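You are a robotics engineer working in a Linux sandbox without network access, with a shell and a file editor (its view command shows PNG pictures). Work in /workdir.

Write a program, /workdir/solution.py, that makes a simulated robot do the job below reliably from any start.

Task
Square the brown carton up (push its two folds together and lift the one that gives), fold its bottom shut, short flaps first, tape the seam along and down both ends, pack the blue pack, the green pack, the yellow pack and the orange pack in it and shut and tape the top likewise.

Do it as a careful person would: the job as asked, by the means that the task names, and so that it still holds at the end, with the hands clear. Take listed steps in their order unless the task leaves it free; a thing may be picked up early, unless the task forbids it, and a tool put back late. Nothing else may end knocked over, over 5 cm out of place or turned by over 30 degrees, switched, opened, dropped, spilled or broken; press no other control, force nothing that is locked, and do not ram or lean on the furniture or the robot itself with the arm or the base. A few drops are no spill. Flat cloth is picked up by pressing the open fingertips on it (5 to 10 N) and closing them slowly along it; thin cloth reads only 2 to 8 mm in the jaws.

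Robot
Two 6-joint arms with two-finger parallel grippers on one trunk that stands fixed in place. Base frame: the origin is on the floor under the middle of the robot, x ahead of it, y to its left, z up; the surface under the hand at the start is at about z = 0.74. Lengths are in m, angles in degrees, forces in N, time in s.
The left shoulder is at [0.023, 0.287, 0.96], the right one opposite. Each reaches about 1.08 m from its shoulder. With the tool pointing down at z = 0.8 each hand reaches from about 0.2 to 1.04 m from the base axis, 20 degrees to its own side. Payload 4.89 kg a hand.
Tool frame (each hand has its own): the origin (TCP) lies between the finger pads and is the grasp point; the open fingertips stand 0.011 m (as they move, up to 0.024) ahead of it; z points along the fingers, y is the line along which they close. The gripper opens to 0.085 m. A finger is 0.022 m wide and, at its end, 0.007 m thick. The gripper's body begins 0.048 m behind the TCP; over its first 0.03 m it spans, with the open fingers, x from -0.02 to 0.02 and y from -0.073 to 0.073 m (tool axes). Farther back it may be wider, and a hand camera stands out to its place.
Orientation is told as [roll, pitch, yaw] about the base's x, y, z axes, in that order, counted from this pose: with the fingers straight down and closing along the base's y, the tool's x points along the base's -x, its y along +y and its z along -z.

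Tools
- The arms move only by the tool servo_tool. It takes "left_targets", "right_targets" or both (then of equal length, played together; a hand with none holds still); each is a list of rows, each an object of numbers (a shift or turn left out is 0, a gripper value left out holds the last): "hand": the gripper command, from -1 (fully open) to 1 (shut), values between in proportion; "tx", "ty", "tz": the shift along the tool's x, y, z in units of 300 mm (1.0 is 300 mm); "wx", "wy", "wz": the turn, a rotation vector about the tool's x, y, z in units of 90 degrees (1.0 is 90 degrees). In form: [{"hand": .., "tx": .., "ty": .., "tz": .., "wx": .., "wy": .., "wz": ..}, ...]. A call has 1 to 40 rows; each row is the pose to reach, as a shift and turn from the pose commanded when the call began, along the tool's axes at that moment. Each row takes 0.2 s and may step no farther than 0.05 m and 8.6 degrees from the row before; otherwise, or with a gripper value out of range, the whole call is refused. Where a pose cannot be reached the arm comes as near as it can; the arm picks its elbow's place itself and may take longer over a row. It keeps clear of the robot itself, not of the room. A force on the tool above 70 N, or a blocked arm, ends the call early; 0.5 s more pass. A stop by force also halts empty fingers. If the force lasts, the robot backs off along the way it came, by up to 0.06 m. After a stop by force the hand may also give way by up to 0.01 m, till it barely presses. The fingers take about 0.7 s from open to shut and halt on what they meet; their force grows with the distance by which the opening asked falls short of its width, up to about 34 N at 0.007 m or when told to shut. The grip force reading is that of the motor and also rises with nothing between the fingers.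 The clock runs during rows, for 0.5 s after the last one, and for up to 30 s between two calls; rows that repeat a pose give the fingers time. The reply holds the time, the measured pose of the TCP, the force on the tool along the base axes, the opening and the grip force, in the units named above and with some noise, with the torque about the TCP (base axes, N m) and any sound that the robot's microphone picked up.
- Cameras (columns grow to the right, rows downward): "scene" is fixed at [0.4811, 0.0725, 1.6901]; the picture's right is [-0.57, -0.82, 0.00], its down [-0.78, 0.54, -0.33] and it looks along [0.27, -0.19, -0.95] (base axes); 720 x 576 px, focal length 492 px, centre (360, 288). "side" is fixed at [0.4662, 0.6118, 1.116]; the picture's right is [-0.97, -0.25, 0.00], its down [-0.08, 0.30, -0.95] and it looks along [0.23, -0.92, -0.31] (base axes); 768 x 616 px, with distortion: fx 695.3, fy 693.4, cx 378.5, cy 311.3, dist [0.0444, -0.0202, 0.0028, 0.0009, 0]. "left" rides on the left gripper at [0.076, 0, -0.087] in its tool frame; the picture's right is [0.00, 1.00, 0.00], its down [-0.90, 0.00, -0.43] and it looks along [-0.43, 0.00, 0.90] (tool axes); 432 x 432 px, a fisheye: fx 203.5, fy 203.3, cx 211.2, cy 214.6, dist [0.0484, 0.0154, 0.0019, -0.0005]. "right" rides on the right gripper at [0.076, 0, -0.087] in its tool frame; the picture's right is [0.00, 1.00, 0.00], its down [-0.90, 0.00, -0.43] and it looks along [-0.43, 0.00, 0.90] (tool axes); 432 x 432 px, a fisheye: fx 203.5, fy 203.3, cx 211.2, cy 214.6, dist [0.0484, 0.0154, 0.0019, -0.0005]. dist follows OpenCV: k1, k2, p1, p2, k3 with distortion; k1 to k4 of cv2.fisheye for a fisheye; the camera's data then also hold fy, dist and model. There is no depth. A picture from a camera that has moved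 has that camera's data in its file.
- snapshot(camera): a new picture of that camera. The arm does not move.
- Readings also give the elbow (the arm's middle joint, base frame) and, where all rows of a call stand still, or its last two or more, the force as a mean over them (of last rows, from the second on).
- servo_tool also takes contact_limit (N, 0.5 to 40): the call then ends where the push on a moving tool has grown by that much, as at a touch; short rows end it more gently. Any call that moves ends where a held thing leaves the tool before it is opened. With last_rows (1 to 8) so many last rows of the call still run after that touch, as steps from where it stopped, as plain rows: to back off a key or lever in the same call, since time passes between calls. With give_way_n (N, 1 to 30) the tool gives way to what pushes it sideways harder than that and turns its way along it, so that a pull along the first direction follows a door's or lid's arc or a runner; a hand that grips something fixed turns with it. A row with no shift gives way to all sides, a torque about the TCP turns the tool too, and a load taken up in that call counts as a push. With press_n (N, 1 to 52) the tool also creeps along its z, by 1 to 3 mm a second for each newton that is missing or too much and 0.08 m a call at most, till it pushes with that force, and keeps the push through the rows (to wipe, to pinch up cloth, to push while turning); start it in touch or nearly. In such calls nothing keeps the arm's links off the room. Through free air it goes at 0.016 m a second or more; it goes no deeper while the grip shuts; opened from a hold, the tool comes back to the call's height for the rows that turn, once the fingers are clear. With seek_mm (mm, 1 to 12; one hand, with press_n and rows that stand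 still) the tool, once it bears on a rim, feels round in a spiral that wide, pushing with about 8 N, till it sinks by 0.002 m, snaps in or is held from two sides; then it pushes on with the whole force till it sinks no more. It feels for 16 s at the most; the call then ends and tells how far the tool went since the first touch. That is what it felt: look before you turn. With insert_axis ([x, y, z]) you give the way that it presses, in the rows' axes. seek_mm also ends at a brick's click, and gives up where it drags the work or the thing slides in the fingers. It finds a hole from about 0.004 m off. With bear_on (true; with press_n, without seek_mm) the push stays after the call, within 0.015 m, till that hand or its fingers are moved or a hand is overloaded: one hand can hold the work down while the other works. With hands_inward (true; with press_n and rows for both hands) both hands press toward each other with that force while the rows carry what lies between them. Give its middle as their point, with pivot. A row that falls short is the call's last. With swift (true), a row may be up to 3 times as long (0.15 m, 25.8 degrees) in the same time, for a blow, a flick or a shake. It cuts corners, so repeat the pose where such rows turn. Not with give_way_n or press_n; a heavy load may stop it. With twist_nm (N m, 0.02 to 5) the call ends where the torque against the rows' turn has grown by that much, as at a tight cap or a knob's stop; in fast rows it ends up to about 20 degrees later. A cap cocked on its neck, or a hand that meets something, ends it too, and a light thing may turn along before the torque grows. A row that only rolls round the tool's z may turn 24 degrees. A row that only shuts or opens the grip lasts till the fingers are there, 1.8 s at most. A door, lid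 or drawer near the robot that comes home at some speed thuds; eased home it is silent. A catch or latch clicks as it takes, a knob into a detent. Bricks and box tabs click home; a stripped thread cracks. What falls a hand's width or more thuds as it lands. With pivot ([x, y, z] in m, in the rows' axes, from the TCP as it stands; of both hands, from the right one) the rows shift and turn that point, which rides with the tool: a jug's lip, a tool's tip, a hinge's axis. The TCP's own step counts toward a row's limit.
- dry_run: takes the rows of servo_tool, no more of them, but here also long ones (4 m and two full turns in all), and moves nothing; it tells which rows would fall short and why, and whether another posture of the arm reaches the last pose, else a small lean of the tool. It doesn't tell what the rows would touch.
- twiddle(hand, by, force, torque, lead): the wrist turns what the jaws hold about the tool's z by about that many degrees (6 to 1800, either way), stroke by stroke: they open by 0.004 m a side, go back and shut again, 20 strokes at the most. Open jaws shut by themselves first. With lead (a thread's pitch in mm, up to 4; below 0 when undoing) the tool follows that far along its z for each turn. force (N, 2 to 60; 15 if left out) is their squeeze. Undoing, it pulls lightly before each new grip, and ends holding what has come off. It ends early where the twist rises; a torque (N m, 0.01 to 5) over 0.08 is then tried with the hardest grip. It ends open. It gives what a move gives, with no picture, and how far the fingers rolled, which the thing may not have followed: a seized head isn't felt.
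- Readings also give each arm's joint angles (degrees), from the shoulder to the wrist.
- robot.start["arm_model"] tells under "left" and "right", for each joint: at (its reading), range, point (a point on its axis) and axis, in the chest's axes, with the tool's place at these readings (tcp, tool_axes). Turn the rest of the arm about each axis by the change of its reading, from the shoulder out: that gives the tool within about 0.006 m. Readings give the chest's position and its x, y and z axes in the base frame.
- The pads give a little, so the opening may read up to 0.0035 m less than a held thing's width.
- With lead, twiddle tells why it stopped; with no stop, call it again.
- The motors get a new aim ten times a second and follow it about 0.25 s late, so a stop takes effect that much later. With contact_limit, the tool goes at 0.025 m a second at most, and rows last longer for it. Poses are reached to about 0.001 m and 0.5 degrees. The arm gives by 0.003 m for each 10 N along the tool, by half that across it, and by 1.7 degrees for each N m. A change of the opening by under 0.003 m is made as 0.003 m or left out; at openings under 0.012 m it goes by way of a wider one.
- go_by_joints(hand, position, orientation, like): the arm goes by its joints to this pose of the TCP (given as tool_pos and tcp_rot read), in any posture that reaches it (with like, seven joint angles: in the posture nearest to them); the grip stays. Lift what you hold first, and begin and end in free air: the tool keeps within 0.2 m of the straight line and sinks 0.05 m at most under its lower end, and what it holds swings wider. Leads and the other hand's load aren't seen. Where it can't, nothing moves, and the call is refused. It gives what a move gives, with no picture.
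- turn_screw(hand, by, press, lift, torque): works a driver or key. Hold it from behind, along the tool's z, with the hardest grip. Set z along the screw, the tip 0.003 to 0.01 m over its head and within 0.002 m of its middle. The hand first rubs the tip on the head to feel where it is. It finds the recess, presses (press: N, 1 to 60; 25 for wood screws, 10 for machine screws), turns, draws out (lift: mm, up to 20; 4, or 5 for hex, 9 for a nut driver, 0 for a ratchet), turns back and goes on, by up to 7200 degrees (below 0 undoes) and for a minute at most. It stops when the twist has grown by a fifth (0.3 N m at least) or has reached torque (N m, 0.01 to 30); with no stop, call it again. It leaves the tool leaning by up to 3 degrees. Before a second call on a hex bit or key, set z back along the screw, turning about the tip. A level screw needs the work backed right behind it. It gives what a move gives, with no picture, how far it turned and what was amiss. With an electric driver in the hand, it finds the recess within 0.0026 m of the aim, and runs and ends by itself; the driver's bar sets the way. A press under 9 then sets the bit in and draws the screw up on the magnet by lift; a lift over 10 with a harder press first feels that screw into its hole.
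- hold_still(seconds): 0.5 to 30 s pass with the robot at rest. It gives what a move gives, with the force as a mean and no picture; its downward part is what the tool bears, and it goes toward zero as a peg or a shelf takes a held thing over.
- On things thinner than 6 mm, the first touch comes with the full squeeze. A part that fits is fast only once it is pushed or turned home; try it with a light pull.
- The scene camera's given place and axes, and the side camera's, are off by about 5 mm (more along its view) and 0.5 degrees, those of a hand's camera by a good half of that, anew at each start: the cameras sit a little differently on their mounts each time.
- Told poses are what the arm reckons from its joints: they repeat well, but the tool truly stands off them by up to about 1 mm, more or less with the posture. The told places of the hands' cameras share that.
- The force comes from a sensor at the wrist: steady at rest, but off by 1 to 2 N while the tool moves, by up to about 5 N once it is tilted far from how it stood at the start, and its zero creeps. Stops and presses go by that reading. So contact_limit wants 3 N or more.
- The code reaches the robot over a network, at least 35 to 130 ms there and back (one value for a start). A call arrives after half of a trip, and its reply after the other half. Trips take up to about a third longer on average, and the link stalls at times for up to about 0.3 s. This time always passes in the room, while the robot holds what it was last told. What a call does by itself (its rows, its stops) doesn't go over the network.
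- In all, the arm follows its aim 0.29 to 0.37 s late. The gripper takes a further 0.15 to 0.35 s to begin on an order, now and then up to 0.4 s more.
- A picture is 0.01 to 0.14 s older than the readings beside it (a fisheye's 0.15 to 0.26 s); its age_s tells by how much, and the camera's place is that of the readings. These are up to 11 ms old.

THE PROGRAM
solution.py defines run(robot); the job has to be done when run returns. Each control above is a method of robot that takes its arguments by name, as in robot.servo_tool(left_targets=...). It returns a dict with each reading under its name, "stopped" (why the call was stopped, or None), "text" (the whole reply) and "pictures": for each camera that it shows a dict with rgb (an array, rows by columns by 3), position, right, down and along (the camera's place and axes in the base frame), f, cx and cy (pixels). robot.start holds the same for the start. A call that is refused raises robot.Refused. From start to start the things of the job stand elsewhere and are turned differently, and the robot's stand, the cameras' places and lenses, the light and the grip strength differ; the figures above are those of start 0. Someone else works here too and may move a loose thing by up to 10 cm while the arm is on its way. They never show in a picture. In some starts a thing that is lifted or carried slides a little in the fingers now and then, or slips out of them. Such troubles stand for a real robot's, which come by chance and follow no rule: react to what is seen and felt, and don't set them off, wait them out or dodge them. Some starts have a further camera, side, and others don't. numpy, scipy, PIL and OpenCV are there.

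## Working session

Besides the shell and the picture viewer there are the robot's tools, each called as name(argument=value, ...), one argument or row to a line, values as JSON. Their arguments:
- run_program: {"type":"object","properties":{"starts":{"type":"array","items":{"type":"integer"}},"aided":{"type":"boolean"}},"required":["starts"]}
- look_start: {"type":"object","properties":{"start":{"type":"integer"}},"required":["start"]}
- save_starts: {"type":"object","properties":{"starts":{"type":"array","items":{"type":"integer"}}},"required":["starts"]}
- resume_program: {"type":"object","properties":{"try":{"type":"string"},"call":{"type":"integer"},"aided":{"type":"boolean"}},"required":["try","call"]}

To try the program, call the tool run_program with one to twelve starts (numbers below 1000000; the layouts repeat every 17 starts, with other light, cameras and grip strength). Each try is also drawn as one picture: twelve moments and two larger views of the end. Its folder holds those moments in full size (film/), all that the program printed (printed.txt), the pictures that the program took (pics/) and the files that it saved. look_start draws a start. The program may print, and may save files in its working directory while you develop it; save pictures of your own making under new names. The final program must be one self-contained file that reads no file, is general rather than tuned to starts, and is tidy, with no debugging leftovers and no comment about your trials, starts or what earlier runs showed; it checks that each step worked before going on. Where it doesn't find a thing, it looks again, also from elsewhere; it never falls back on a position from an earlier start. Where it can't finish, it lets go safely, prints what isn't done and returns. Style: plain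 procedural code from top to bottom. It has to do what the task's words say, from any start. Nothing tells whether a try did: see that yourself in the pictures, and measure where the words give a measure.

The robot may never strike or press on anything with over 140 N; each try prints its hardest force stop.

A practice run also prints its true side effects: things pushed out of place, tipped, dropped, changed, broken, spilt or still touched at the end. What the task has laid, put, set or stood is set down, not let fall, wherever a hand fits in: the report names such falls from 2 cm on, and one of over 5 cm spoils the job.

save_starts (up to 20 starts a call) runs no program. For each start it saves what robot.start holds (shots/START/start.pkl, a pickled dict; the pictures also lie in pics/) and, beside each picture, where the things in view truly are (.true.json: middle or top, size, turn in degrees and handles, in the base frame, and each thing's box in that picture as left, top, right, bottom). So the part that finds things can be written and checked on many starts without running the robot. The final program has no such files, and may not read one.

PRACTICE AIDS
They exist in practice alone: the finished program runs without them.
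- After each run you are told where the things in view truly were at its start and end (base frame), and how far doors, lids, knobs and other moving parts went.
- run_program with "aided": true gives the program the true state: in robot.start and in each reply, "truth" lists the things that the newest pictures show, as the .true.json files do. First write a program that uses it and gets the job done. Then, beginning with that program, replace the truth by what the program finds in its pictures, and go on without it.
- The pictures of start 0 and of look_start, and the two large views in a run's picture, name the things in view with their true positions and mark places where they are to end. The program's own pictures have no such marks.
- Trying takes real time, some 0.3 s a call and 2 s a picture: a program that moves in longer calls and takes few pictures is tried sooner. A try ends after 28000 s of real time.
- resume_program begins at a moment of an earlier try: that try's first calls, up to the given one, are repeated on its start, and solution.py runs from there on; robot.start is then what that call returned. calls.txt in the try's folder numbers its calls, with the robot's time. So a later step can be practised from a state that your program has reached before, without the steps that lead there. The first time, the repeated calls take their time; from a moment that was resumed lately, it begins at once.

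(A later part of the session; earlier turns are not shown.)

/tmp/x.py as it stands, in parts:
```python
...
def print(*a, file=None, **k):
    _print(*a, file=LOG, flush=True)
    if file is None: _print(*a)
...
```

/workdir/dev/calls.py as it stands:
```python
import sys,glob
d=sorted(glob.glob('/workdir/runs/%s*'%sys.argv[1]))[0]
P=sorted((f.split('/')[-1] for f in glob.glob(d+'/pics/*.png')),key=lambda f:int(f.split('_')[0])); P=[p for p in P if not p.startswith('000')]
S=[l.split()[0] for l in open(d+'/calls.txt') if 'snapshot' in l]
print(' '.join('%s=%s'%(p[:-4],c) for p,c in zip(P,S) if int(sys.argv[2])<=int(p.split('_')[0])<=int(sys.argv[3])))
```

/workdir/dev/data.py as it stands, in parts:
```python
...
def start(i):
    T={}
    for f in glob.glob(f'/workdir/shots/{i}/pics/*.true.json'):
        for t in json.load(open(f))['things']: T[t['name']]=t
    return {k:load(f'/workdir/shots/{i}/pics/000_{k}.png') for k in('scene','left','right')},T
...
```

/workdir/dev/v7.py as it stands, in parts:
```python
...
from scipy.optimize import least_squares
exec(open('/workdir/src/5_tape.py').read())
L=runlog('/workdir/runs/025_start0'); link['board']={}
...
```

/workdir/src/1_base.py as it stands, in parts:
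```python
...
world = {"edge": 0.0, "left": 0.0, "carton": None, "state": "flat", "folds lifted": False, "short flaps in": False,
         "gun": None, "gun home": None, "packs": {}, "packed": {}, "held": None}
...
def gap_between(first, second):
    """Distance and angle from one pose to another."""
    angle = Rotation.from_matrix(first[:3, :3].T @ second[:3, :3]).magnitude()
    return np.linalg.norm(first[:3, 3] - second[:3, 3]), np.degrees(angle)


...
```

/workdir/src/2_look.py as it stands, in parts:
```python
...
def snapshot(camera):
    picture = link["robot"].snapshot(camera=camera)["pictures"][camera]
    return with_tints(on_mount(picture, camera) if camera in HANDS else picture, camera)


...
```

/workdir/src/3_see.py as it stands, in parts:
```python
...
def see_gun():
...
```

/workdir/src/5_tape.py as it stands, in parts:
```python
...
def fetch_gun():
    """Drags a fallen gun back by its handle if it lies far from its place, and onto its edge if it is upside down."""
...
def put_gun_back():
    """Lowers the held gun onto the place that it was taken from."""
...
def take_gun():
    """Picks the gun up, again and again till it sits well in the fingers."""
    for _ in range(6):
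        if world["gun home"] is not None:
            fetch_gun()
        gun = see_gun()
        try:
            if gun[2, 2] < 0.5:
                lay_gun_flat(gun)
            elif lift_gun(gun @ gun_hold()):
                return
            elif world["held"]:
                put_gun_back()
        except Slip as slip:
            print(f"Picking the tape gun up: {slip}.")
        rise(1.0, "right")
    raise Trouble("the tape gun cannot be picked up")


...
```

View /workdir/runs/088_start174/film.png

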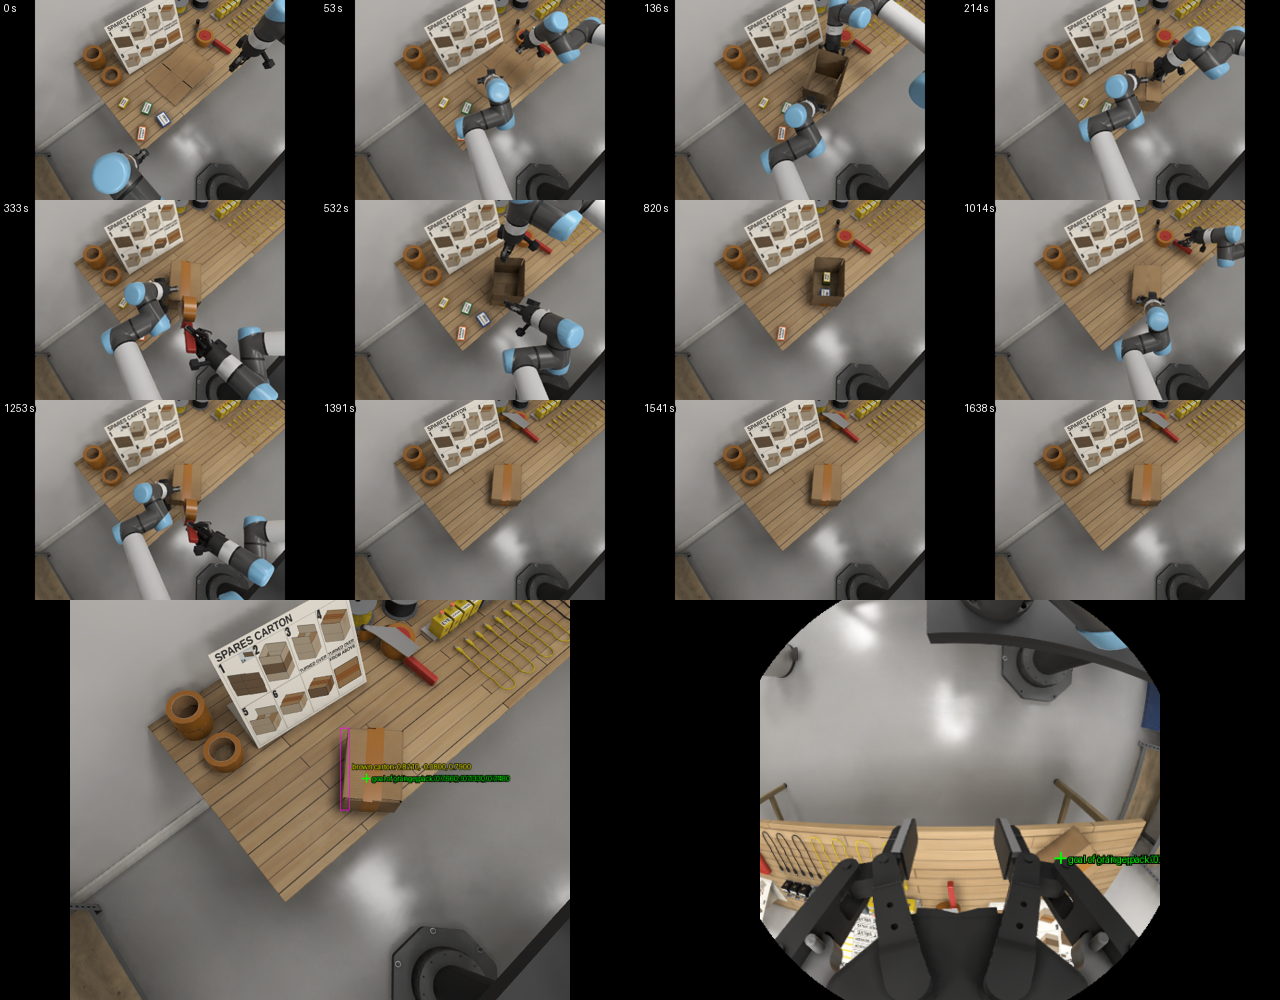

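```bash
cd /workdir && sed -n 395,441p runs/088_start174/calls.txt | tr '\n' ';' ; echo; python3 dev/calls.py 088_start174 500 700; cat dev/res2.py; cat dev/x11.py; cat dev/bv.sh; cat dev/last.sh; cat dev/show.py
```

```text
395 968.9 s servo_tool;396 971.0 s servo_tool;397 972.9 s servo_tool;398 978.6 s servo_tool;399 979.6 s servo_tool;400 980.7 s servo_tool;401 981.7 s servo_tool;402 982.8 s servo_tool;403 983.8 s servo_tool;404 984.9 s servo_tool;405 986.9 s servo_tool;406 988.9 s servo_tool;407 991.5 s servo_tool;408 994.2 s servo_tool;409 995.3 s servo_tool;410 996.3 s servo_tool;411 997.4 s servo_tool;412 999.3 s servo_tool;413 1000.3 s servo_tool;414 1001.4 s servo_tool;415 1003.9 s servo_tool;416 1004.1 s snapshot;417 1007.3 s servo_tool;418 1007.4 s snapshot;419 1009.6 s servo_tool;420 1012.3 s servo_tool;421 1014.4 s servo_tool;422 1017.7 s servo_tool;423 1021.0 s servo_tool;424 1021.1 s snapshot;425 1022.9 s servo_tool;426 1025.2 s servo_tool;427 1025.3 s snapshot;428 1031.4 s servo_tool;429 1031.5 s snapshot;430 1033.7 s servo_tool;431 1033.9 s snapshot;432 1035.5 s servo_tool;433 1035.6 s snapshot;434 1037.9 s servo_tool;435 1038.9 s servo_tool;436 1040.0 s servo_tool;437 1041.0 s servo_tool;438 1041.2 s snapshot;439 1042.8 s servo_tool;440 1043.0 s snapshot;441 1049.3 s servo_tool;
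503_right=448 512_right=457 539_right=483 541_right=485 543_right=487 545_right=489 551_right=495 554_right=498 556_right=500 558_right=502 560_right=504 564_right=508 566_right=510 570_right=513 572_right=515 574_right=517 587_right=530 591_right=534 594_right=537 596_right=539 598_right=541 600_right=543 606_right=549 608_right=551 610_right=553 612_right=555 619_right=561 625_right=567 627_right=569 629_right=571 631_right=573 633_right=575 646_right=587 648_right=589 650_scene=591 652_right=593 654_right=595 656_right=597 659_right=600 661_right=602 663_scene=604 665_right=606 667_right=608 669_right=610 672_right=613 674_right=615 676_scene=617 678_right=619 680_right=621 682_right=623 685_right=626 687_right=628 689_scene=630 691_right=632 693_right=634 695_right=636 698_right=639 700_right=641
"""res2.py RUN n : appends a shim that restores the world logged at snapshot n and calls experiment()"""
import sys,glob,pickle,base64
d=sorted(glob.glob("/workdir/runs/%s*"%sys.argv[1]),key=len)[0]; marks,am=pickle.load(open(d+'/marks.pkl','rb')); n=int(sys.argv[2])
w=[e for e in pickle.load(open(d+'/log.pkl','rb')) if e['n']<=n][-1]['world']; bd=list(marks.values())[-1][2]; mt=(list(marks.values())[-1]+({},))[3]; mt={h:(mt[h] if isinstance(mt.get(h),list) else [mt.get(h,[0,0,0])]*5) for h in ('left','right')}
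blob=base64.b64encode(pickle.dumps((w,am,bd,mt))).decode()
open('/workdir/solution.py','a').write('''
import base64
def run(robot):
    w, am, link["board"], link["mounts"] = pickle.loads(base64.b64decode(%r)); world.update(w); DEV["n"] = %d
    robot.start.update({"arm_model": am, "chest position": [0, 0, .96], "chest axes": np.eye(3)})
    link.update(robot=robot); servo(left_targets=[{"tx": 0.}], right_targets=[{"tx": 0.}])
    for h in HANDS: link["aim"][h] = tool_pose(h)
    experiment()
'''%(blob,n))
# DEV: from a fallen gun: fetch it, pick it up, put it back
def see_fallen_handle(raw=see_fallen_handle):
    r = raw(); t = DEV["truth"].get("red tape gun"); _print("handle", r, t and (t["centre"], t["yaw"], t["tilt"], t.get("handles"))); return r
def experiment():
    world["held"] = None
    try:
        take_gun(); _print("TAKEN"); return_gun(); _print("RETURNED")
    except Trouble as e: _print("FAILED", e)
#!/bin/bash
# real vision + logging (works aided or not); extra files may override run
cd /workdir; cat src/[1-7]_*.py dev/aid.py dev/aid3.py "$@" > solution.py; python3 -m py_compile solution.py
#!/bin/bash
# last.sh [from]: compact right-hand log of the newest run + its last 8 right pictures
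R=$(ls -d /workdir/runs/* | sort | tail -1); sed -e 's/| l \[[^r]*r \[/| [/' $R/moves.txt | cut -c1-190 | head -${1:-30}
python3 /workdir/dev/show.py /tmp/a.png 0.8 4 $(ls $R/pics/*_right.png | tail -8)
import cv2, numpy as np, sys, glob
# usage: show.py out scale cols files...   (file[:x0,y0,x1,y1])
out,sc,cols=sys.argv[1],float(sys.argv[2]),int(sys.argv[3])
L=[]
for f in sys.argv[4:]:
    f,*c=f.split(':')
    for g in sorted(glob.glob(f)):
        im=cv2.imread(g)
        if c:
            x0,y0,x1,y1=map(int,c[0].split(',')); im=im[y0:y1,x0:x1]
        im=cv2.resize(im,None,fx=sc,fy=sc,interpolation=cv2.INTER_CUBIC if sc>1 else cv2.INTER_AREA)
        cv2.putText(im,g.split('/')[-1][:-4],(4,16),0,.55,(0,255,0),2); L.append(im)
H=max(i.shape[0] for i in L); W=max(i.shape[1] for i in L)
L=[cv2.copyMakeBorder(i,0,H-i.shape[0],0,W-i.shape[1],0) for i in L]
while len(L)%cols: L.append(np.zeros_like(L[0]))
cv2.imwrite(out,np.vstack([np.hstack(L[i:i+cols]) for i in range(0,len(L),cols)]))
```

```bash
cd /workdir && python3 dev/calls.py 088_start174 460 512; R=runs/088_start174/pics; python3 dev/show.py /tmp/a.png 0.8 4 $(ls $R/*_right.png | awk -F/ '{split($NF,a,"_"); if (a[1]>=468 && a[1]<=512) print}')
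```

```text
469_right=416 471_right=418 478_right=424 481_right=427 483_right=429 485_right=431 487_right=433 492_right=438 494_right=440 503_right=448 512_right=457
```

View /tmp/a.png

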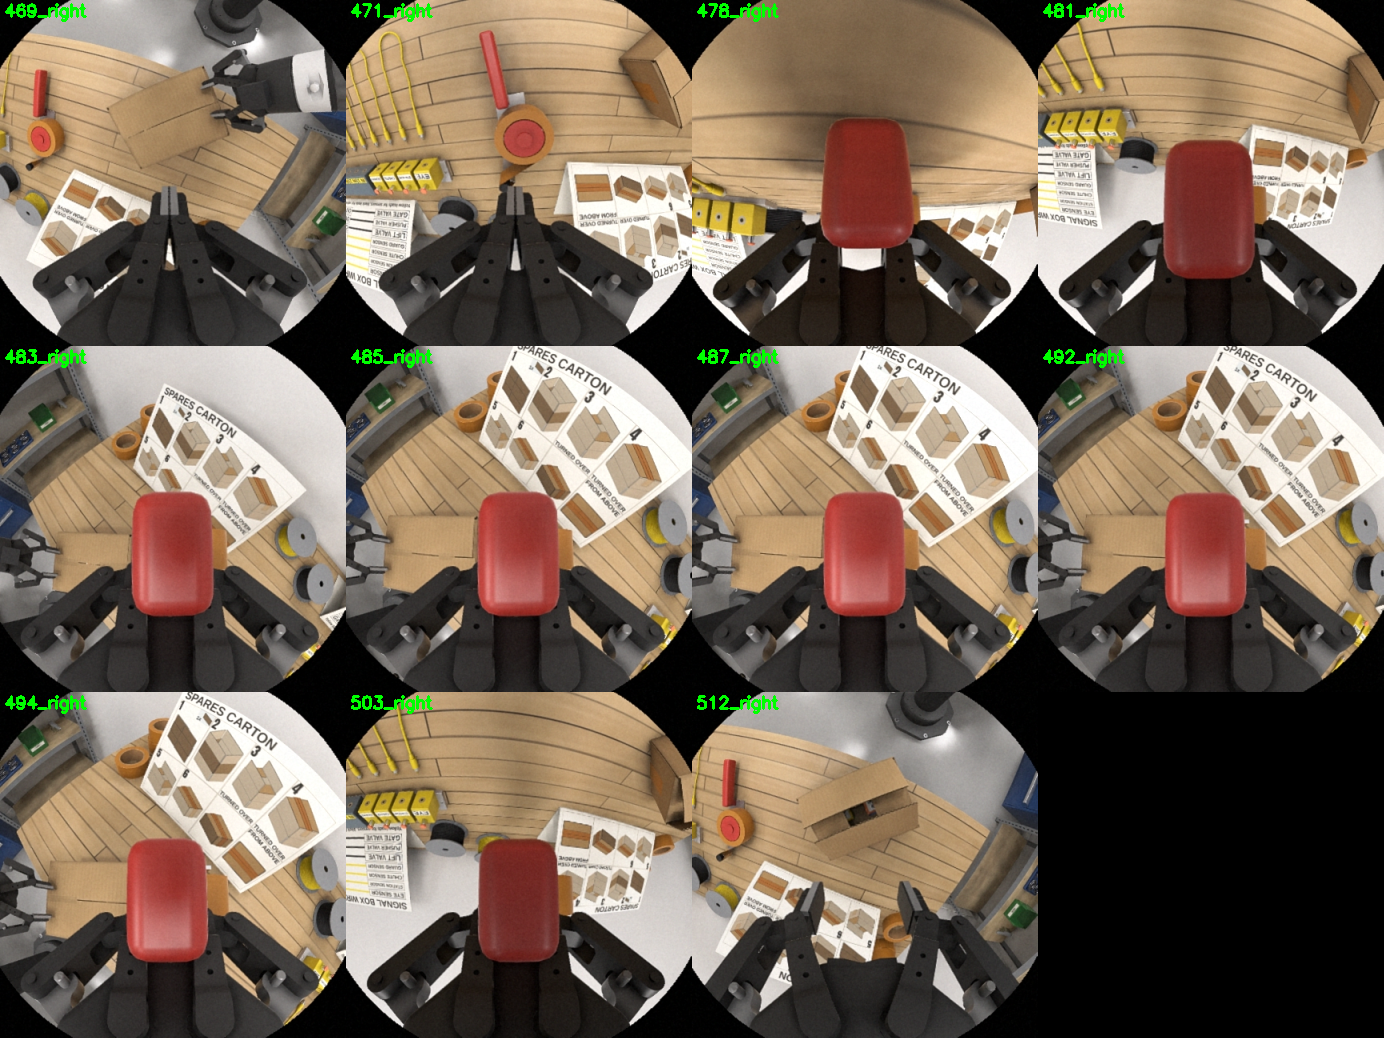

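```bash
cd /workdir && cp -r src dev/src_087 && python3 - <<'E'
p='src/5_tape.py'; s=open(p).read()
a='''        if world["held"]:
            put_gun_back()
        distance, angle = gap_between(see_gun(), world["gun home"])
'''
b='''        if world["held"]:
            put_gun_back()
        else:
            fetch_gun()
        distance, angle = gap_between(see_gun(), world["gun home"])
'''
assert a in s; open(p,'w').write(s.replace(a,b))
E
bash dev/bv.sh; cat dev/aid.py dev/aid3.py | head -120; cat dev/mv.py
```

```text
# ---------------------------------------------------------------- DEV: truth in place of vision
import pickle, sys
np.set_printoptions(precision=4, suppress=True, linewidth=170)
DEV = {"n": 0, "log": [], "truth": {}, "fake": None, "seen": {}}
_servo = servo
LOG = open("moves.txt", "w"); _print = print
def print(*a, file=None, **k):
    _print(*a, file=LOG, flush=True)
    if file is None: _print(*a)
def where():
    f = sys._getframe(2); out = []
    while f:
        if f.f_code.co_name not in ("move", "servo", "run", "<module>", "<dictcomp>") and f.f_code.co_filename == where.__code__.co_filename: out.append("%s:%d" % (f.f_code.co_name, f.f_lineno))
        f = f.f_back
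    return " ".join(out[:3])
def servo(**a):
    r = _servo(**a); DEV["n"] += 1
    if DEV["fake"] is None:
        odd = [l[:150] for l in r["text"].split("\n") if l.startswith("heard") or "out of reach" in l]
        if True:
            print(file=LOG, flush=True, *["%d t%.0f %s |" % (DEV["n"], r["time"], where())], *["%s %s F%s g%.4f" % (h[0], r[h + "_tool_pos"], r[h + "_wrist_force"], r[h + "_finger_gap"]) for h in HANDS], *[(r["stopped"] or "")[:90]], *odd)
    return r
def snapshot(camera):
    r = link["robot"].snapshot(camera=camera); p = r["pictures"][camera]; DEV["n"] += 1; t = r.get("truth") or []
    if isinstance(t, dict): t = t.get("things", t)
    DEV["truth"] = {x["name"]: x for x in t}; DEV["seen"].update(DEV["truth"])
    if DEV["fake"] is None:
        DEV["log"].append(dict(n=DEV["n"], cam=camera, where=where(), truth=DEV["truth"], world=pickle.loads(pickle.dumps(world)), tool={h: tool_pose(h) for h in HANDS}, gap={h: float(reading(h, "finger_gap")) for h in HANDS}))
        pickle.dump(DEV["log"], open("log.pkl", "wb"))
    return p
def true_carton(T, state):
    if state == "flat":
        if "brown carton" in T: t = T["brown carton"]; return level_pose(*t["centre"][:2], t["yaw"]) @ pose([.075, 0, 0], np.eye(3))
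        t = T["brown carton inside"]; return level_pose(*t["top"][:2], t["yaw"]) @ pose([.075, .042, 0], np.eye(3))
    A = []; B = []
    for e, s in (("bottom", -1), ("top", 1)):
        for n, p in (("front", [0, s * .048, -.0768]), ("back", [0, s * .048, .0768]), ("left", [-.1068, s * .0435, 0]), ("right", [.1068, s * .0435, 0])):
            t = T.get(f"brown carton {n} {e} flap")
            if t: A.append(p); B.append(t["pivot"])
    for n, p in (("", [0, 0, -.0768]), (" back wall", [0, 0, .0768]), (" left wall", [-.1068, 0, 0]), (" right wall", [.1068, 0, 0])):
        t = T.get("brown carton" + n)
        if t: A.append(p); B.append(t["centre"])
    A = np.array(A); B = np.array(B); R = Rotation.align_vectors(B - B.mean(0), A - A.mean(0))[0].as_matrix()
    c = B.mean(0) - R @ A.mean(0)
    F = level_pose(c[0], c[1], heading_of(R), c[2] - BENCH)
    return F
def flap_text(T):
    return {n.replace("brown carton ", "").replace(" flap", "").replace(" bottom", "B").replace(" top", "T"): t["now"] for n, t in T.items() if "now" in t and abs(t["now"]) > .9 and n[-9:] not in ("back wall", "left wall")}
def true_thing(T, name, height):
    t = T[name]; return level_pose(*t["centre"][:2], t["yaw"], height)
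def say(tag, F, *more):
    if DEV["fake"] is None: print("   >>", tag, F[:3, 3], "%.1f" % heading_of(F), *more)

# ---------------------------------------------------------------- DEV: real vision, logged against the truth
def snapshot(camera, raw=snapshot):
    p = raw(camera); had = len(link["mounts"].get(camera, [])); p = on_mount(p, camera) if camera in HANDS else p
    if had < len(link["mounts"].get(camera, [])): note("mount", camera, link["mounts"][camera][-1] * 1000)
    return with_tints(p, camera)
def mm(F, G, mod=360): return "%.1f %.1f h%.1f" % (*((F - G)[:2, 3] * 1000), (heading_of(F) - heading_of(G) + mod / 2) % mod - mod / 2)
def note(*a): print("   >>", DEV["n"], *a, file=LOG)
def find_carton(picture, state, guess, reach, swing, raw=find_carton):
    s, F = raw(picture, state, guess, reach, swing); e = ""
    try: e = mm(F, true_carton(DEV["truth"], state))
    except Exception: pass
    note("carton", state, "%.2f" % s, F[:2, 3], "%.1f" % heading_of(F), "| moved", mm(F, guess), "| err", e, "slots %.2f" % slots_shown(picture, F) if state == "flat" else "", flap_text(DEV["truth"]))
    return s, F
def find_gun(picture, raw=find_gun):
    F = raw(picture); note("gun", None if F is None else (F[:2, 3], round(heading_of(F))), mm(F, true_thing(DEV["truth"], "red tape gun", 0)) if F is not None and "red tape gun" in DEV["truth"] else "")
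    return F
def find_pack(picture, name, raw=find_pack):
    s, F, size = raw(picture, name); t = DEV["truth"].get(name + " pack")
    note(name, "%.2f" % s, "" if F is None else F[:3, 3], "" if size in (None, PACKS[name]) else size, t and F is not None and mm(F, true_thing(DEV["truth"], name + " pack", 0), 180), t and (t["centre"], t["tilt"]))
    return s, F, size
def see_handle(raw=see_handle):
    q = raw(); t = DEV["truth"].get("red tape gun")
    r = None
    try:
        G = tool_pose("right") @ np.linalg.inv(gun_hold()); c = np.array(t["centre"]); h = np.array(t["handles"][0]); a = unit(G[:3, :3] @ DEV.get("hd", np.array([-.0935, -.016, 0]))); b = unit(h - c)
        G = pose(c, Rotation.from_rotvec(np.cross(a, b)).as_matrix() @ G[:3, :3]); B = np.linalg.inv(world["carton"]); r = "roller %s" % (place(B, place(G, ROLLER)) * 1000).round(0)
    except Exception: pass
    note("handle", q.round(1), t and ((place(gun_hold(), place(np.linalg.inv(tool_pose("right")), t["centre"])) * 1000).round(1), t["tilt"]), r)
    return q
def tape_shown(picture, box, a, b, raw=tape_shown):
    v = raw(picture, box, a, b); note("tape", v); return v
_attempt = attempt
def attempt(title, *a):
    DEV.setdefault("marks", {})[title] = (DEV["n"], pickle.loads(pickle.dumps(world)), dict(link["board"]), pickle.loads(pickle.dumps(link["mounts"]))); pickle.dump((DEV["marks"], link["robot"].start.get("arm_model")), open("marks.pkl", "wb")); print("== %d %s" % (DEV["n"], title), file=LOG)
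    return _attempt(title, *a)
import sys,re
# mv.py run from to [skip-regex]
import glob
d=sorted(glob.glob('/workdir/runs/%s*'%sys.argv[1]))[0]; a,b=int(sys.argv[2]),int(sys.argv[3]); skip=sys.argv[4] if len(sys.argv)>4 else r'grip:|rise:|travel:'
n=0; prev={}
for l in open(d+'/moves.txt'):
    m=re.match(r'(\d+) t(\d+) (.*?) \| l (\[.*?\]) F(\[.*?\]) g(\S+) r (\[.*?\]) F(\[.*?\]) g(\S+)(.*)',l)
    if m:
        n=int(m[1]); o=[]
        for h,(p,F,g) in(('l',m.group(4,5,6)),('r',m.group(7,8,9))):
            p=eval(p);F=eval(F)
            if h not in prev or max(abs(x-y) for x,y in zip(p,prev[h][0]))>.0006 or max(abs(x-y) for x,y in zip(F,prev[h][1]))>1.2: o.append('%s %d,%d,%d F%.0f,%.0f,%.0f'%(h,*[round(x*1000) for x in p],*F))
            prev[h]=p,F
        if a<=n<=b and (not re.search(skip,m[3]) or m[10].strip()): print(n,(re.sub(r':\d+','',m[3]).split()+['-'])[0],*o,m[10].strip().replace('heard: ','').replace('stopped in ','')[:70])
    elif a<=n<=b: print(re.sub(r'(?<![0-9])0\.','.',l.rstrip()[:200]))
```

run_program(
  starts=[174],
  aided=true,
)

```text
start 174: the program ran to its end; ended at 1169 s after 503 calls; force stops 0; side effects: none; picture: runs/089_start174/film.png
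truly, at the start (base frame, m): brown carton middle [0.854, -0.108, 0.742], turned -84.0 degrees; blue pack middle [0.705, 0.086, 0.757], turned -6.0 degrees; brown carton inside top [0.812, -0.112, 0.818], turned -84.0 degrees; green pack middle [0.814, 0.116, 0.755], turned -61.0 degrees; yellow pack middle [0.924, 0.195, 0.753], turned -68.0 degrees; orange pack middle [0.722, 0.224, 0.754], turned -47.0 degrees; brown carton back bottom flap middle [0.783, -0.266, 0.751], turned to 0.0 degrees (shut 90.0, open 0.0); brown carton right bottom flap middle [0.79, -0.296, 0.744], turned to -0.0 degrees (shut 90.0, open 0.0); brown carton front bottom flap middle [0.768, -0.117, 0.742], turned to 0.0 degrees (shut 90.0, open 0.0); brown carton left bottom flap middle [0.769, -0.087, 0.748], turned to 0.0 degrees (shut 90.0, open 0.0); brown carton back wall middle [0.869, -0.257, 0.751], turned to 178.0 degrees (shut 90.0, open 0.0); brown carton left wall middle [0.851, -0.078, 0.748], turned to 2.0 degrees (shut 90.0, open 0.0); brown carton back top flap middle [0.955, -0.249, 0.751], turned to 0.0 degrees (shut 90.0, open 0.0)
truly, at the end (base frame, m): brown carton middle [0.819, -0.078, 0.79], turned -46.0 degrees; blue pack middle [0.729, -0.1, 0.764], turned -45.0 degrees; brown carton inside top [0.764, -0.132, 0.748], turned -46.0 degrees; green pack middle [0.802, -0.172, 0.762], turned -45.0 degrees; yellow pack middle [0.799, -0.171, 0.79], turned -45.0 degrees; orange pack middle [0.73, -0.1, 0.795], turned 135.0 degrees
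truly, parts that move: brown carton back bottom flap turns from 90 (shut) to 0 (open) degrees: 0 at the start, 0 to 90.4 on the way, 90 at the end; brown carton right bottom flap turns from 90 (shut) to 0 (open) degrees: -0 at the start, -0 to 93.6 on the way, 89.7 at the end; brown carton front bottom flap turns from 90 (shut) to 0 (open) degrees: 0 at the start, 0 to 90.3 on the way, 90 at the end; brown carton left bottom flap turns from 90 (shut) to 0 (open) degrees: 0 at the start, 0 to 93 on the way, 89.7 at the end; brown carton back wall turns from 90 (shut) to 0 (open) degrees: 178 at the start, 45 to 178 on the way, 91.8 at the end; brown carton left wall turns from 90 (shut) to 0 (open) degrees: 2 at the start, 2 to 135.1 on the way, 88.2 at the end; brown carton back top flap turns from 90 (shut) to 0 (open) degrees: 0 at the start, -0.2 to 90.3 on the way, 90 at the end; brown carton front top flap turns from 90 (shut) to 0 (open) degrees: 0 at the start, 0 to 90.4 on the way, 90.2 at the end
The carton is packed, shut and taped.
```

```bash
cd /workdir && cat > solution.py <<'E'
def run(robot):
    print(robot.start["text"])
    for cam in ("right", "scene"):
        r = robot.snapshot(camera=cam)
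        for t in r.get("truth") or []:
            if "gun" in t["name"] or t["name"] == "brown carton" or "top flap" in t["name"]: print(cam, t)
E
python3 dev/mv.py 089 470 520 | head -70
```

```text
470 roll r 554,66,979 F1,-1,-3 
   >> 471 handle [4.7 1.4 3.9 1.5] (array([ 5.6,  1.5, -2.6]), 90) roller [-128.   -1.   46.]
472 roll r 560,62,978 F1,-1,-4 
473 bear r 562,59,978 F-1,2,-3 
474 bear r 563,57,979 F-2,3,-3 rip
475 bear r 564,56,978 F-2,4,-3 
476 bear r 565,56,979 F-4,4,-3 
   >> 477 handle [4.7 2.3 3.2 .6] (array([ 5.7,  .1, -.7]), 91) roller [-119.   -4.   40.]
478 roll r 565,55,947 F-3,4,-2 rip
   >> 479 handle [4.6 3.1 2.9 .6] (array([ 5.5, -.3, -.5]), 91) roller [-119.   -4.    8.]
480 roll r 581,40,967 F-2,2,-5 
   >> 481 handle [ 4.6  3.2  2.7 -. ] (array([5.8, .1, . ]), 91) roller [-118.   -4.    8.]
482 roll r 592,29,978 F-2,2,-5 snap
   >> 483 handle [ 4.6  3.2  2.6 -.2] (array([ 5.6, -.4,  .2]), 91) roller [-120.   -5.    7.]
484 roll r 565,56,983 F1,-1,-3 
485 lay_strip l 770,-43,863 F-1,1,22 r 565,56,1083 F1,-1,-4 
== 487 put the tape gun back
   >> 489 handle [5.1 1.5 3.8 2. ] (array([ 5.3,  .9, -1.6]), 2) roller [461. -67. 196.]
490 put_gun_back r 825,-503,793 F0,0,-4 
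491 put_gun_back r 826,-502,771 F1,-0,-2 row 9 (right hand): the force on the tool changed by as much as was as
   >> 495 gun (array([ .8896, -.4771]), 9) -3.4 -2.1 h.6
   >> 497 carton closed .68 [ .7643 -.1348] -44.8 | moved .2 .0 h-.3 | err -1.6 -1.0 h-.1  {'frontT': 90.2, 'backT': 90.0, 'rightT': 89.9, 'leftT': 89.9, 'right wall': 88.2, 'frontB': 90.0, 'ri
   >> 500 tape 1.0
   >> 500 tape 1.0
   >> 503 tape 1.0
   >> 503 tape 1.0
== 503 let go
== 503 put the tape gun back
== 503 take the hands clear
The carton is packed, shut and taped.
```

resume_program(
  try="088_start174",
  call=441,
  aided=true,
)

```text
start 174: the program ran to its end; ended at 1050 s after 2 calls; force stops 0; side effects: pk carton back top is still touched; pk carton front top is still touched; pk gun is still touched; picture: runs/090_start174/film.png
truly, at the start (base frame, m): brown carton middle [0.854, -0.108, 0.742], turned -84.0 degrees; blue pack middle [0.705, 0.086, 0.757], turned -6.0 degrees; brown carton inside top [0.812, -0.112, 0.818], turned -84.0 degrees; green pack middle [0.814, 0.116, 0.755], turned -61.0 degrees; yellow pack middle [0.924, 0.195, 0.753], turned -68.0 degrees; orange pack middle [0.722, 0.224, 0.754], turned -47.0 degrees; brown carton back bottom flap middle [0.783, -0.266, 0.751], turned to 0.0 degrees (shut 90.0, open 0.0); brown carton right bottom flap middle [0.79, -0.296, 0.744], turned to -0.0 degrees (shut 90.0, open 0.0); brown carton front bottom flap middle [0.768, -0.117, 0.742], turned to 0.0 degrees (shut 90.0, open 0.0); brown carton left bottom flap middle [0.769, -0.087, 0.748], turned to 0.0 degrees (shut 90.0, open 0.0); brown carton back wall middle [0.869, -0.257, 0.751], turned to 178.0 degrees (shut 90.0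, open 0.0); brown carton left wall middle [0.851, -0.078, 0.748], turned to 2.0 degrees (shut 90.0, open 0.0); brown carton back top flap middle [0.955, -0.249, 0.751], turned to 0.0 degrees (shut 90.0, open 0.0)
truly, at the end (base frame, m): brown carton middle [0.819, -0.078, 0.79], turned -46.0 degrees; blue pack middle [0.73, -0.098, 0.764], turned -45.0 degrees; brown carton inside top [0.764, -0.132, 0.748], turned -46.0 degrees; green pack middle [0.8, -0.173, 0.762], turned -45.0 degrees; yellow pack middle [0.799, -0.171, 0.79], turned -45.0 degrees; orange pack middle [0.729, -0.099, 0.795], turned 135.0 degrees; brown carton left top flap middle [0.719, -0.084, 0.834], turned to 90.0 degrees (shut 90.0, open 0.0); brown carton left wall middle [0.692, -0.058, 0.79], turned to 87.7 degrees (shut 90.0, open 0.0); red tape gun middle [0.841, -0.197, 1.002], turned -34.0 degrees; brown carton back top flap middle [0.741, -0.163, 0.838], turned to 90.3 degrees (shut 90.0, open 0.0); brown carton front top flap middle [0.792, -0.105, 0.838], turned to 90.3 degrees (shut 90.0, open 0.0); brown carton left bottom flap middle [0.719, -0.084, 0.745], turned to 89.7 degrees (shut 90.0, open 0.0); brown carton back wall middle [0.713, -0.19, 0.79], turned to 92.3 degrees (shut 90.0, open 0.0); brown carton back bottom flap middle [0.741, -0.163, 0.742], turned to 90.0 degrees (shut 90.0, open 0.0); brown carton front bottom flap middle [0.792, -0.105, 0.742], turned to 90.0 degrees (shut 90.0, open 0.0); brown carton right top flap middle [0.813, -0.184, 0.834], turned to 90.0 degrees (shut 90.0, open 0.0)
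truly, parts that move: brown carton back bottom flap turns from 90 (shut) to 0 (open) degrees: 0 at the start, 0 to 90.4 on the way, 90 at the end; brown carton right bottom flap turns from 90 (shut) to 0 (open) degrees: -0 at the start, -0 to 94.6 on the way, 89.7 at the end; brown carton front bottom flap turns from 90 (shut) to 0 (open) degrees: 0 at the start, 0 to 90.3 on the way, 90 at the end; brown carton left bottom flap turns from 90 (shut) to 0 (open) degrees: 0 at the start, 0 to 93.6 on the way, 89.7 at the end; brown carton back wall turns from 90 (shut) to 0 (open) degrees: 178 at the start, 45 to 178 on the way, 92.3 at the end; brown carton left wall turns from 90 (shut) to 0 (open) degrees: 2 at the start, 2 to 135.1 on the way, 87.7 at the end; brown carton back top flap turns from 90 (shut) to 0 (open) degrees: 0 at the start, -0.2 to 90.3 on the way, 90.3 at the end; brown carton front top flap turns from 90 (shut) to 0 (open) degrees: 0 at the start, 0 to 90.4 on the way, 90.3 at the end
4, 1.3471]
right joints allow a turn about the tool's z of: [30.0, -310.0]
chest position: [-0.0003, -0.0002, 0.9599]
chest axes: [[1.0, 0.0, 0.0003], [0.0, 1.0, 0.0], [-0.0003, 0.0, 1.0]]
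right {'name': 'brown carton', 'centre': [0.819, -0.078, 0.79], 'size': [0.21, 0.096, 0.004], 'yaw': -46.0, 'tilt': 90, 'foot_top_z': [0.742, 0.838]}
right {'name': 'brown carton left top flap', 'centre': [0.719, -0.084, 0.834], 'handles': [[0.741, -0.104, 0.834]], 'moves': 'turns', 'axis': [0.69, 0.73, 0.0], 'pivot': [0.692, -0.058, 0.834], 'now': 90.0, 'shut_open': [90.0, 0.0]}
right {'name': 'red tape gun', 'centre': [0.841, -0.197, 1.002], 'size': [0.307, 0.125, 0.058], 'yaw': -34.0, 'tilt': 93, 'foot_top_z': [0.835, 1.169], 'handles': [[0.802, -0.167, 1.084]]}
right {'name': 'brown carton back top flap', 'centre': [0.741, -0.163, 0.838], 'handles': [[0.762, -0.142, 0.838]], 'moves': 'turns', 'axis': [-0.7, 0.72, 0.0], 'pivot': [0.713, -0.19, 0.838], 'now': 90.3, 'shut_open': [90.0, 0.0]}
right {'name': 'brown carton front top flap', 'centre': [0.792, -0.105, 0.838], 'handles': [[0.771, -0.126, 0.838]], 'moves': 'turns', 'axis': [0.7, -0.72, 0.0], 'pivot': [0.819, -0.078, 0.838], 'now': 90.3, 'shut_open': [90.0, 0.0]}
scene {'name': 'brown carton', 'centre': [0.819, -0.078, 0.79], 'size': [0.21, 0.096, 0.004], 'yaw': -46.0, 'tilt': 90, 'foot_top_z': [0.742, 0.838]}
scene {'name': 'brown carton left top flap', 'centre': [0.719, -0.084, 0.834], 'handles': [[0.741, -0.104, 0.834]], 'moves': 'turns', 'axis': [0.69, 0.73, 0.0], 'pivot': [0.692, -0.058, 0.834], 'now': 90.0, 'shut_open': [90.0, 0.0]}
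scene {'name': 'red tape gun', 'centre': [0.841, -0.197, 1.002], 'size': [0.307, 0.125, 0.058], 'yaw': -34.0, 'tilt': 93, 'foot_top_z': [0.835, 1.169], 'handles': [[0.802, -0.167, 1.084]]}
scene {'name': 'brown carton back top flap', 'centre': [0.741, -0.163, 0.838], 'handles': [[0.762, -0.142, 0.838]], 'moves': 'turns', 'axis': [-0.7, 0.72, 0.0], 'pivot': [0.713, -0.19, 0.838], 'now': 90.3, 'shut_open': [90.0, 0.0]}
scene {'name': 'brown carton front top flap', 'centre': [0.792, -0.105, 0.838], 'handles': [[0.771, -0.126, 0.838]], 'moves': 'turns', 'axis': [0.7, -0.72, 0.0], 'pivot': [0.819, -0.078, 0.838], 'now': 90.3, 'shut_open': [90.0, 0.0]}
scene {'name': 'brown carton right top flap', 'centre': [0.813, -0.184, 0.834], 'handles': [[0.792, -0.164, 0.834]], 'moves': 'turns', 'axis': [-0.69, -0.73, 0.0], 'pivot': [0.841, -0.21, 0.834], 'now': 90.0, 'shut_open': [90.0, 0.0]}
```

```bash
cd /workdir && head -30 runs/090_start174/printed.txt | cut -c1-250; python3 dev/mv.py 089 425 452 | head -60; python3 dev/show.py /tmp/a.png 1.3 2 runs/090_start174/pics/00[1-9]_*.png
```

```text
time: 1049.3
left_tool_pos: [0.6916, -0.0708, 0.8626]
left_tcp_rot: [0.0, -35.5, -45.0]
left_wrist_force: [-2.2, 2.1, 18.3]
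left_moment: [-0.16, 0.24, -0.04]
left_finger_gap: 0.0512
left_gripper_force: 2.7
left_joint angles: [24.6, 41.7, 0.0, 92.4, 167.9, 78.3, -16.8]
left_elbow: [0.314, 0.2959, 1.277]
right_tool_pos: [0.8032, -0.1755, 1.0657]
right_tcp_rot: [25.5, 37.5, -118.7]
right_wrist_force: [0.7, -0.5, -2.3]
right_moment: [0.16, 0.14, 0.08]
right_finger_gap: 0.0221
right_gripper_force: 22.9
right_joint angles: [4.2, 24.4, 0.0, 92.2, 159.4, 76.9, 136.9]
right_elbow: [0.235, -0.4, 1.3471]
right joints allow a turn about the tool's z of: [30.0, -310.0]
chest position: [-0.0003, -0.0002, 0.9599]
chest axes: [[1.0, 0.0, 0.0003], [0.0, 1.0, 0.0], [-0.0003, 0.0, 1.0]]
right {'name': 'brown carton', 'centre': [0.819, -0.078, 0.79], 'size': [0.21, 0.096, 0.004], 'yaw': -46.0, 'tilt': 90, 'foot_top_z': [0.742, 0.838]}
right {'name': 'brown carton left top flap', 'centre': [0.719, -0.084, 0.834], 'handles': [[0.741, -0.104, 0.834]], 'moves': 'turns', 'axis': [0.69, 0.73, 0.0], 'pivot': [0.692, -0.058, 0.834], 'now': 90.0, 'shut_open': [90.0, 0.0]}
right {'name': 'red tape gun', 'centre': [0.841, -0.197, 1.002], 'size': [0.307, 0.125, 0.058], 'yaw': -34.0, 'tilt': 93, 'foot_top_z': [0.835, 1.169], 'handles': [[0.802, -0.167, 1.084]]}
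right {'name': 'brown carton back top flap', 'centre': [0.741, -0.163, 0.838], 'handles': [[0.762, -0.142, 0.838]], 'moves': 'turns', 'axis': [-0.7, 0.72, 0.0], 'pivot': [0.713, -0.19, 0.838], 'now': 90.3, 'shut_open': [90.0, 0.0]}
right {'name': 'brown carton front top flap', 'centre': [0.792, -0.105, 0.838], 'handles': [[0.771, -0.126, 0.838]], 'moves': 'turns', 'axis': [0.7, -0.72, 0.0], 'pivot': [0.819, -0.078, 0.838], 'now': 90.3, 'shut_open': [90.0, 0.0]}
scene {'name': 'brown carton', 'centre': [0.819, -0.078, 0.79], 'size': [0.21, 0.096, 0.004], 'yaw': -46.0, 'tilt': 90, 'foot_top_z': [0.742, 0.838]}
scene {'name': 'brown carton left top flap', 'centre': [0.719, -0.084, 0.834], 'handles': [[0.741, -0.104, 0.834]], 'moves': 'turns', 'axis': [0.69, 0.73, 0.0], 'pivot': [0.692, -0.058, 0.834], 'now': 90.0, 'shut_open': [90.0, 0.0]}
scene {'name': 'red tape gun', 'centre': [0.841, -0.197, 1.002], 'size': [0.307, 0.125, 0.058], 'yaw': -34.0, 'tilt': 93, 'foot_top_z': [0.835, 1.169], 'handles': [[0.802, -0.167, 1.084]]}
scene {'name': 'brown carton back top flap', 'centre': [0.741, -0.163, 0.838], 'handles': [[0.762, -0.142, 0.838]], 'moves': 'turns', 'axis': [-0.7, 0.72, 0.0], 'pivot': [0.713, -0.19, 0.838], 'now': 90.3, 'shut_open': [90.0, 0.0]}
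scene {'name': 'brown carton front top flap', 'centre': [0.792, -0.105, 0.838], 'handles': [[0.771, -0.126, 0.838]], 'moves': 'turns', 'axis': [0.7, -0.72, 0.0], 'pivot': [0.819, -0.078, 0.838], 'now': 90.3, 'shut_open': [90.0, 0.0]}
   >> 427 handle [4.5 1.  4.7 2.8] (array([ 4.8,  1.2, -2. ]), 93) roller [164.   9.  96.]
428 roll r 888,-259,1010 F-0,-0,-4 
   >> 429 handle [4.5 1.  4.6 2.7] (array([ 5.3,  1.4, -2.8]), 90) roller [145.   .   6.]
430 roll r 884,-256,1010 F-0,0,-4 
   >> 431 handle [4.5 1.  4.6 2.6] (array([ 5.2,  1.6, -2.3]), 90) roller [141.  -1.   5.]
432 roll r 869,-242,1009 F2,-2,-4 
433 bear r 866,-239,1010 F4,-3,-4 rip
434 bear r 865,-238,1010 F4,-4,-3 
435 bear r 864,-237,1010 F4,-4,-4 
   >> 436 handle [4.4 .5 4.3 2.2] (array([ 4.6,  2.2, -2.6]), 90) roller [122.   .   5.]
437 roll r 864,-237,1017 F3,-4,-5 rip
   >> 438 handle [4.6 .2 4.1 2.5] (array([ 4.2,  2.9, -2. ]), 90) roller [124.  -2.  12.]
439 roll r 804,-178,1062 F0,-0,-3 rip
440 bear r 803,-177,1061 F-0,0,3 rip
   >> 441 handle [4.5 1.1 4.1 1.5] (array([ 5.4,  1.4, -2.1]), 90) roller [102.  -.  59.]
442 roll r 783,-156,1060 F1,-1,4 rip
443 bear 
   >> 444 handle [4.4 1.  3.9 .4] (array([ 5.8,  2. , -1.8]), 90) roller [78. -2. 59.]
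445 roll r 757,-131,1059 F1,-1,3 rip
   >> 446 handle [4.4 1.  3.9 .5] (array([ 5.1,  1.2, -2.1]), 90) roller [46.  1. 59.]
447 roll r 725,-100,1054 F1,-1,3 rip
448 hold_beside l 681,-62,879 F1,2,2 r 725,-100,1054 F1,0,-1 row 4 (left hand): the held thing left the tool; the commanded pose is
449 hold_beside l 677,-56,895 F0,2,2 r 726,-100,1054 F1,-0,-3 
451 hold_beside l 770,-43,879 F-1,2,2 
452 hold_beside l 770,-43,867 F-1,2,1 Traceback (most recent call last):
  File "/workdir/dev/show.py", line 13, in <module>
    H=max(i.shape[0] for i in L); W=max(i.shape[1] for i in L)
ValueError: max() iterable argument is empty
```

View /tmp/a.png

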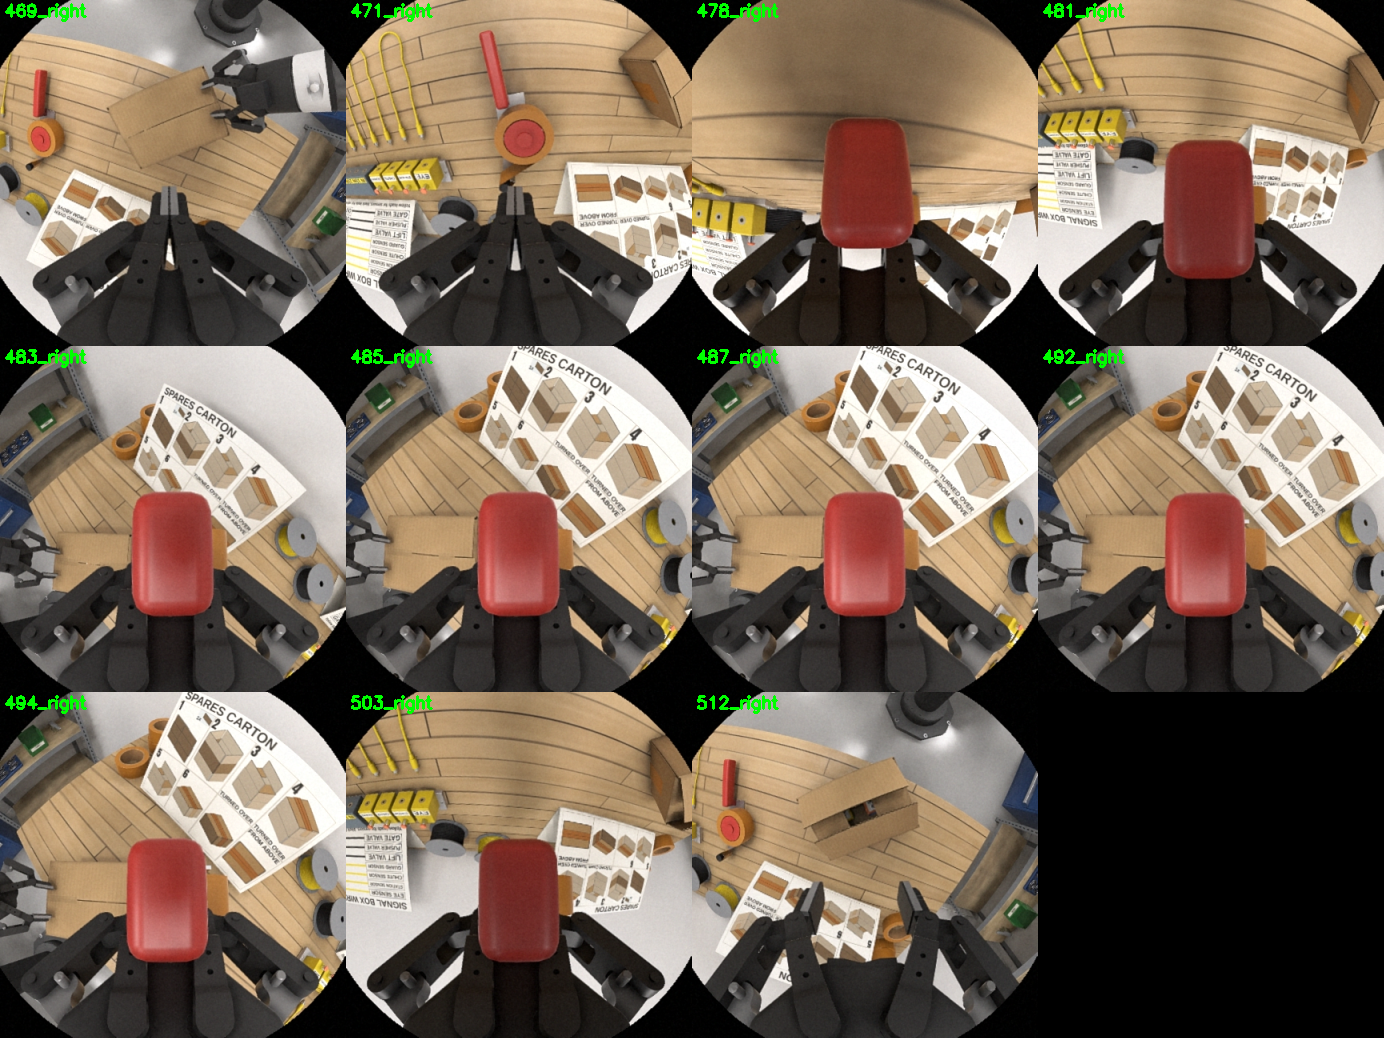

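```bash
cd /workdir && cat dev/k2.py; cat dev/cal3.py; ls runs/090_start174/pics runs/088_start174/pics | head -20; cat runs/088_start174/pics/478_right.json
```

```text
import sys,pickle,glob,re,time; sys.path.insert(0,'/workdir/dev')
for f in ('1_base','2_look','3_see','4_carton','5_tape','6_packs'): exec(compile(open(f'/workdir/src/{f}.py').read(),f,'exec'))
np.set_printoptions(precision=3,suppress=True,linewidth=150)
def load(run,n=None,mark=None):
    d=sorted(glob.glob('/workdir/runs/%s*'%run))[0]; s=int(d.split('start')[1])
    marks,am=pickle.load(open(d+'/marks.pkl','rb'))
    class R: start={"arm_model":am,"chest position":[0,0,.96],"chest axes":np.eye(3)}
    link['robot']=R
    if mark: w=[v for k,v in marks.items() if mark in k][0][1]
    else: w=[e for e in pickle.load(open(d+'/log.pkl','rb')) if e['n']<=n][-1]['world']
    world.update(w); link['board']=list(marks.values())[-1][2]; return d
import json
def pic(f):
    p=json.load(open(f[:-4]+'.json')); p['rgb']=cv2.imread(f)[...,::-1].copy()
    for k in ('position','right','down','along'): p[k]=np.array(p[k])
    cam=f[:-4].split('_')[-1]; return with_tints(p,cam)
import sys; sys.path.insert(0,'/workdir/dev')
a=open('/workdir/dev/cal.py').read(); exec(a[:a.index('def offset')])
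cur={}
def tool_pose(h): return cur['t']
def reading(h,n): return .085
def one(d):
    o=[]
    for h in HANDS:
        F=[f for f in sorted(glob.glob(d+'/pics/0[0-2]*_%s.png'%h))][:3 if h=='left' else 5]; R=[]
        for f in F:
            p=raw(f); cur['t']=tool_of(p); R.append((1,find_mount(p,h)))
        O=np.array([r[1] for r in R])*1000; o.append((min(r[0] for r in R),abs(O-np.median(O,axis=0)).max(),np.linalg.norm(O[1]),np.argmax(abs(O-np.median(O,axis=0)).max(1))))
    return o
from multiprocessing import Pool
D=[d for r in sys.argv[1:] for d in sorted(glob.glob('/workdir/runs/%s*'%r))]
A=np.array(Pool(2).map(one,D)); print(len(D),'score min',A[...,0].min(0)*100,'disagree max',A[...,1].max(0),'mean',A[...,1].mean(0),'size',np.sort(A[...,2].ravel())[-12:])
print([(D[i][-8:],A[i].round(2).tolist()) for i in np.argsort(-A[...,1].max(1))[:6]])
runs/088_start174/pics:
000_left.json
000_left.png
000_right.json
000_right.png
000_scene.json
000_scene.png
000_side.json
000_side.png
006_right.json
006_right.png
009_right.json
009_right.png
011_right.json
011_right.png
014_right.json
014_right.png
015_right.json
015_right.png
019_left.json
{"position": [0.7196, -0.5159, 0.7788], "right": [-0.1364, 0.9907, 0.0039], "down": [0.3339, 0.0422, 0.9416], "along": [0.9327, 0.1298, -0.3365], "f": 203.5, "cx": 211.2, "cy": 214.6, "fy": 203.3, "dist": [0.0484, 0.0154, 0.0019, -0.0005], "model": "fisheye", "age_s": 0.195}
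```

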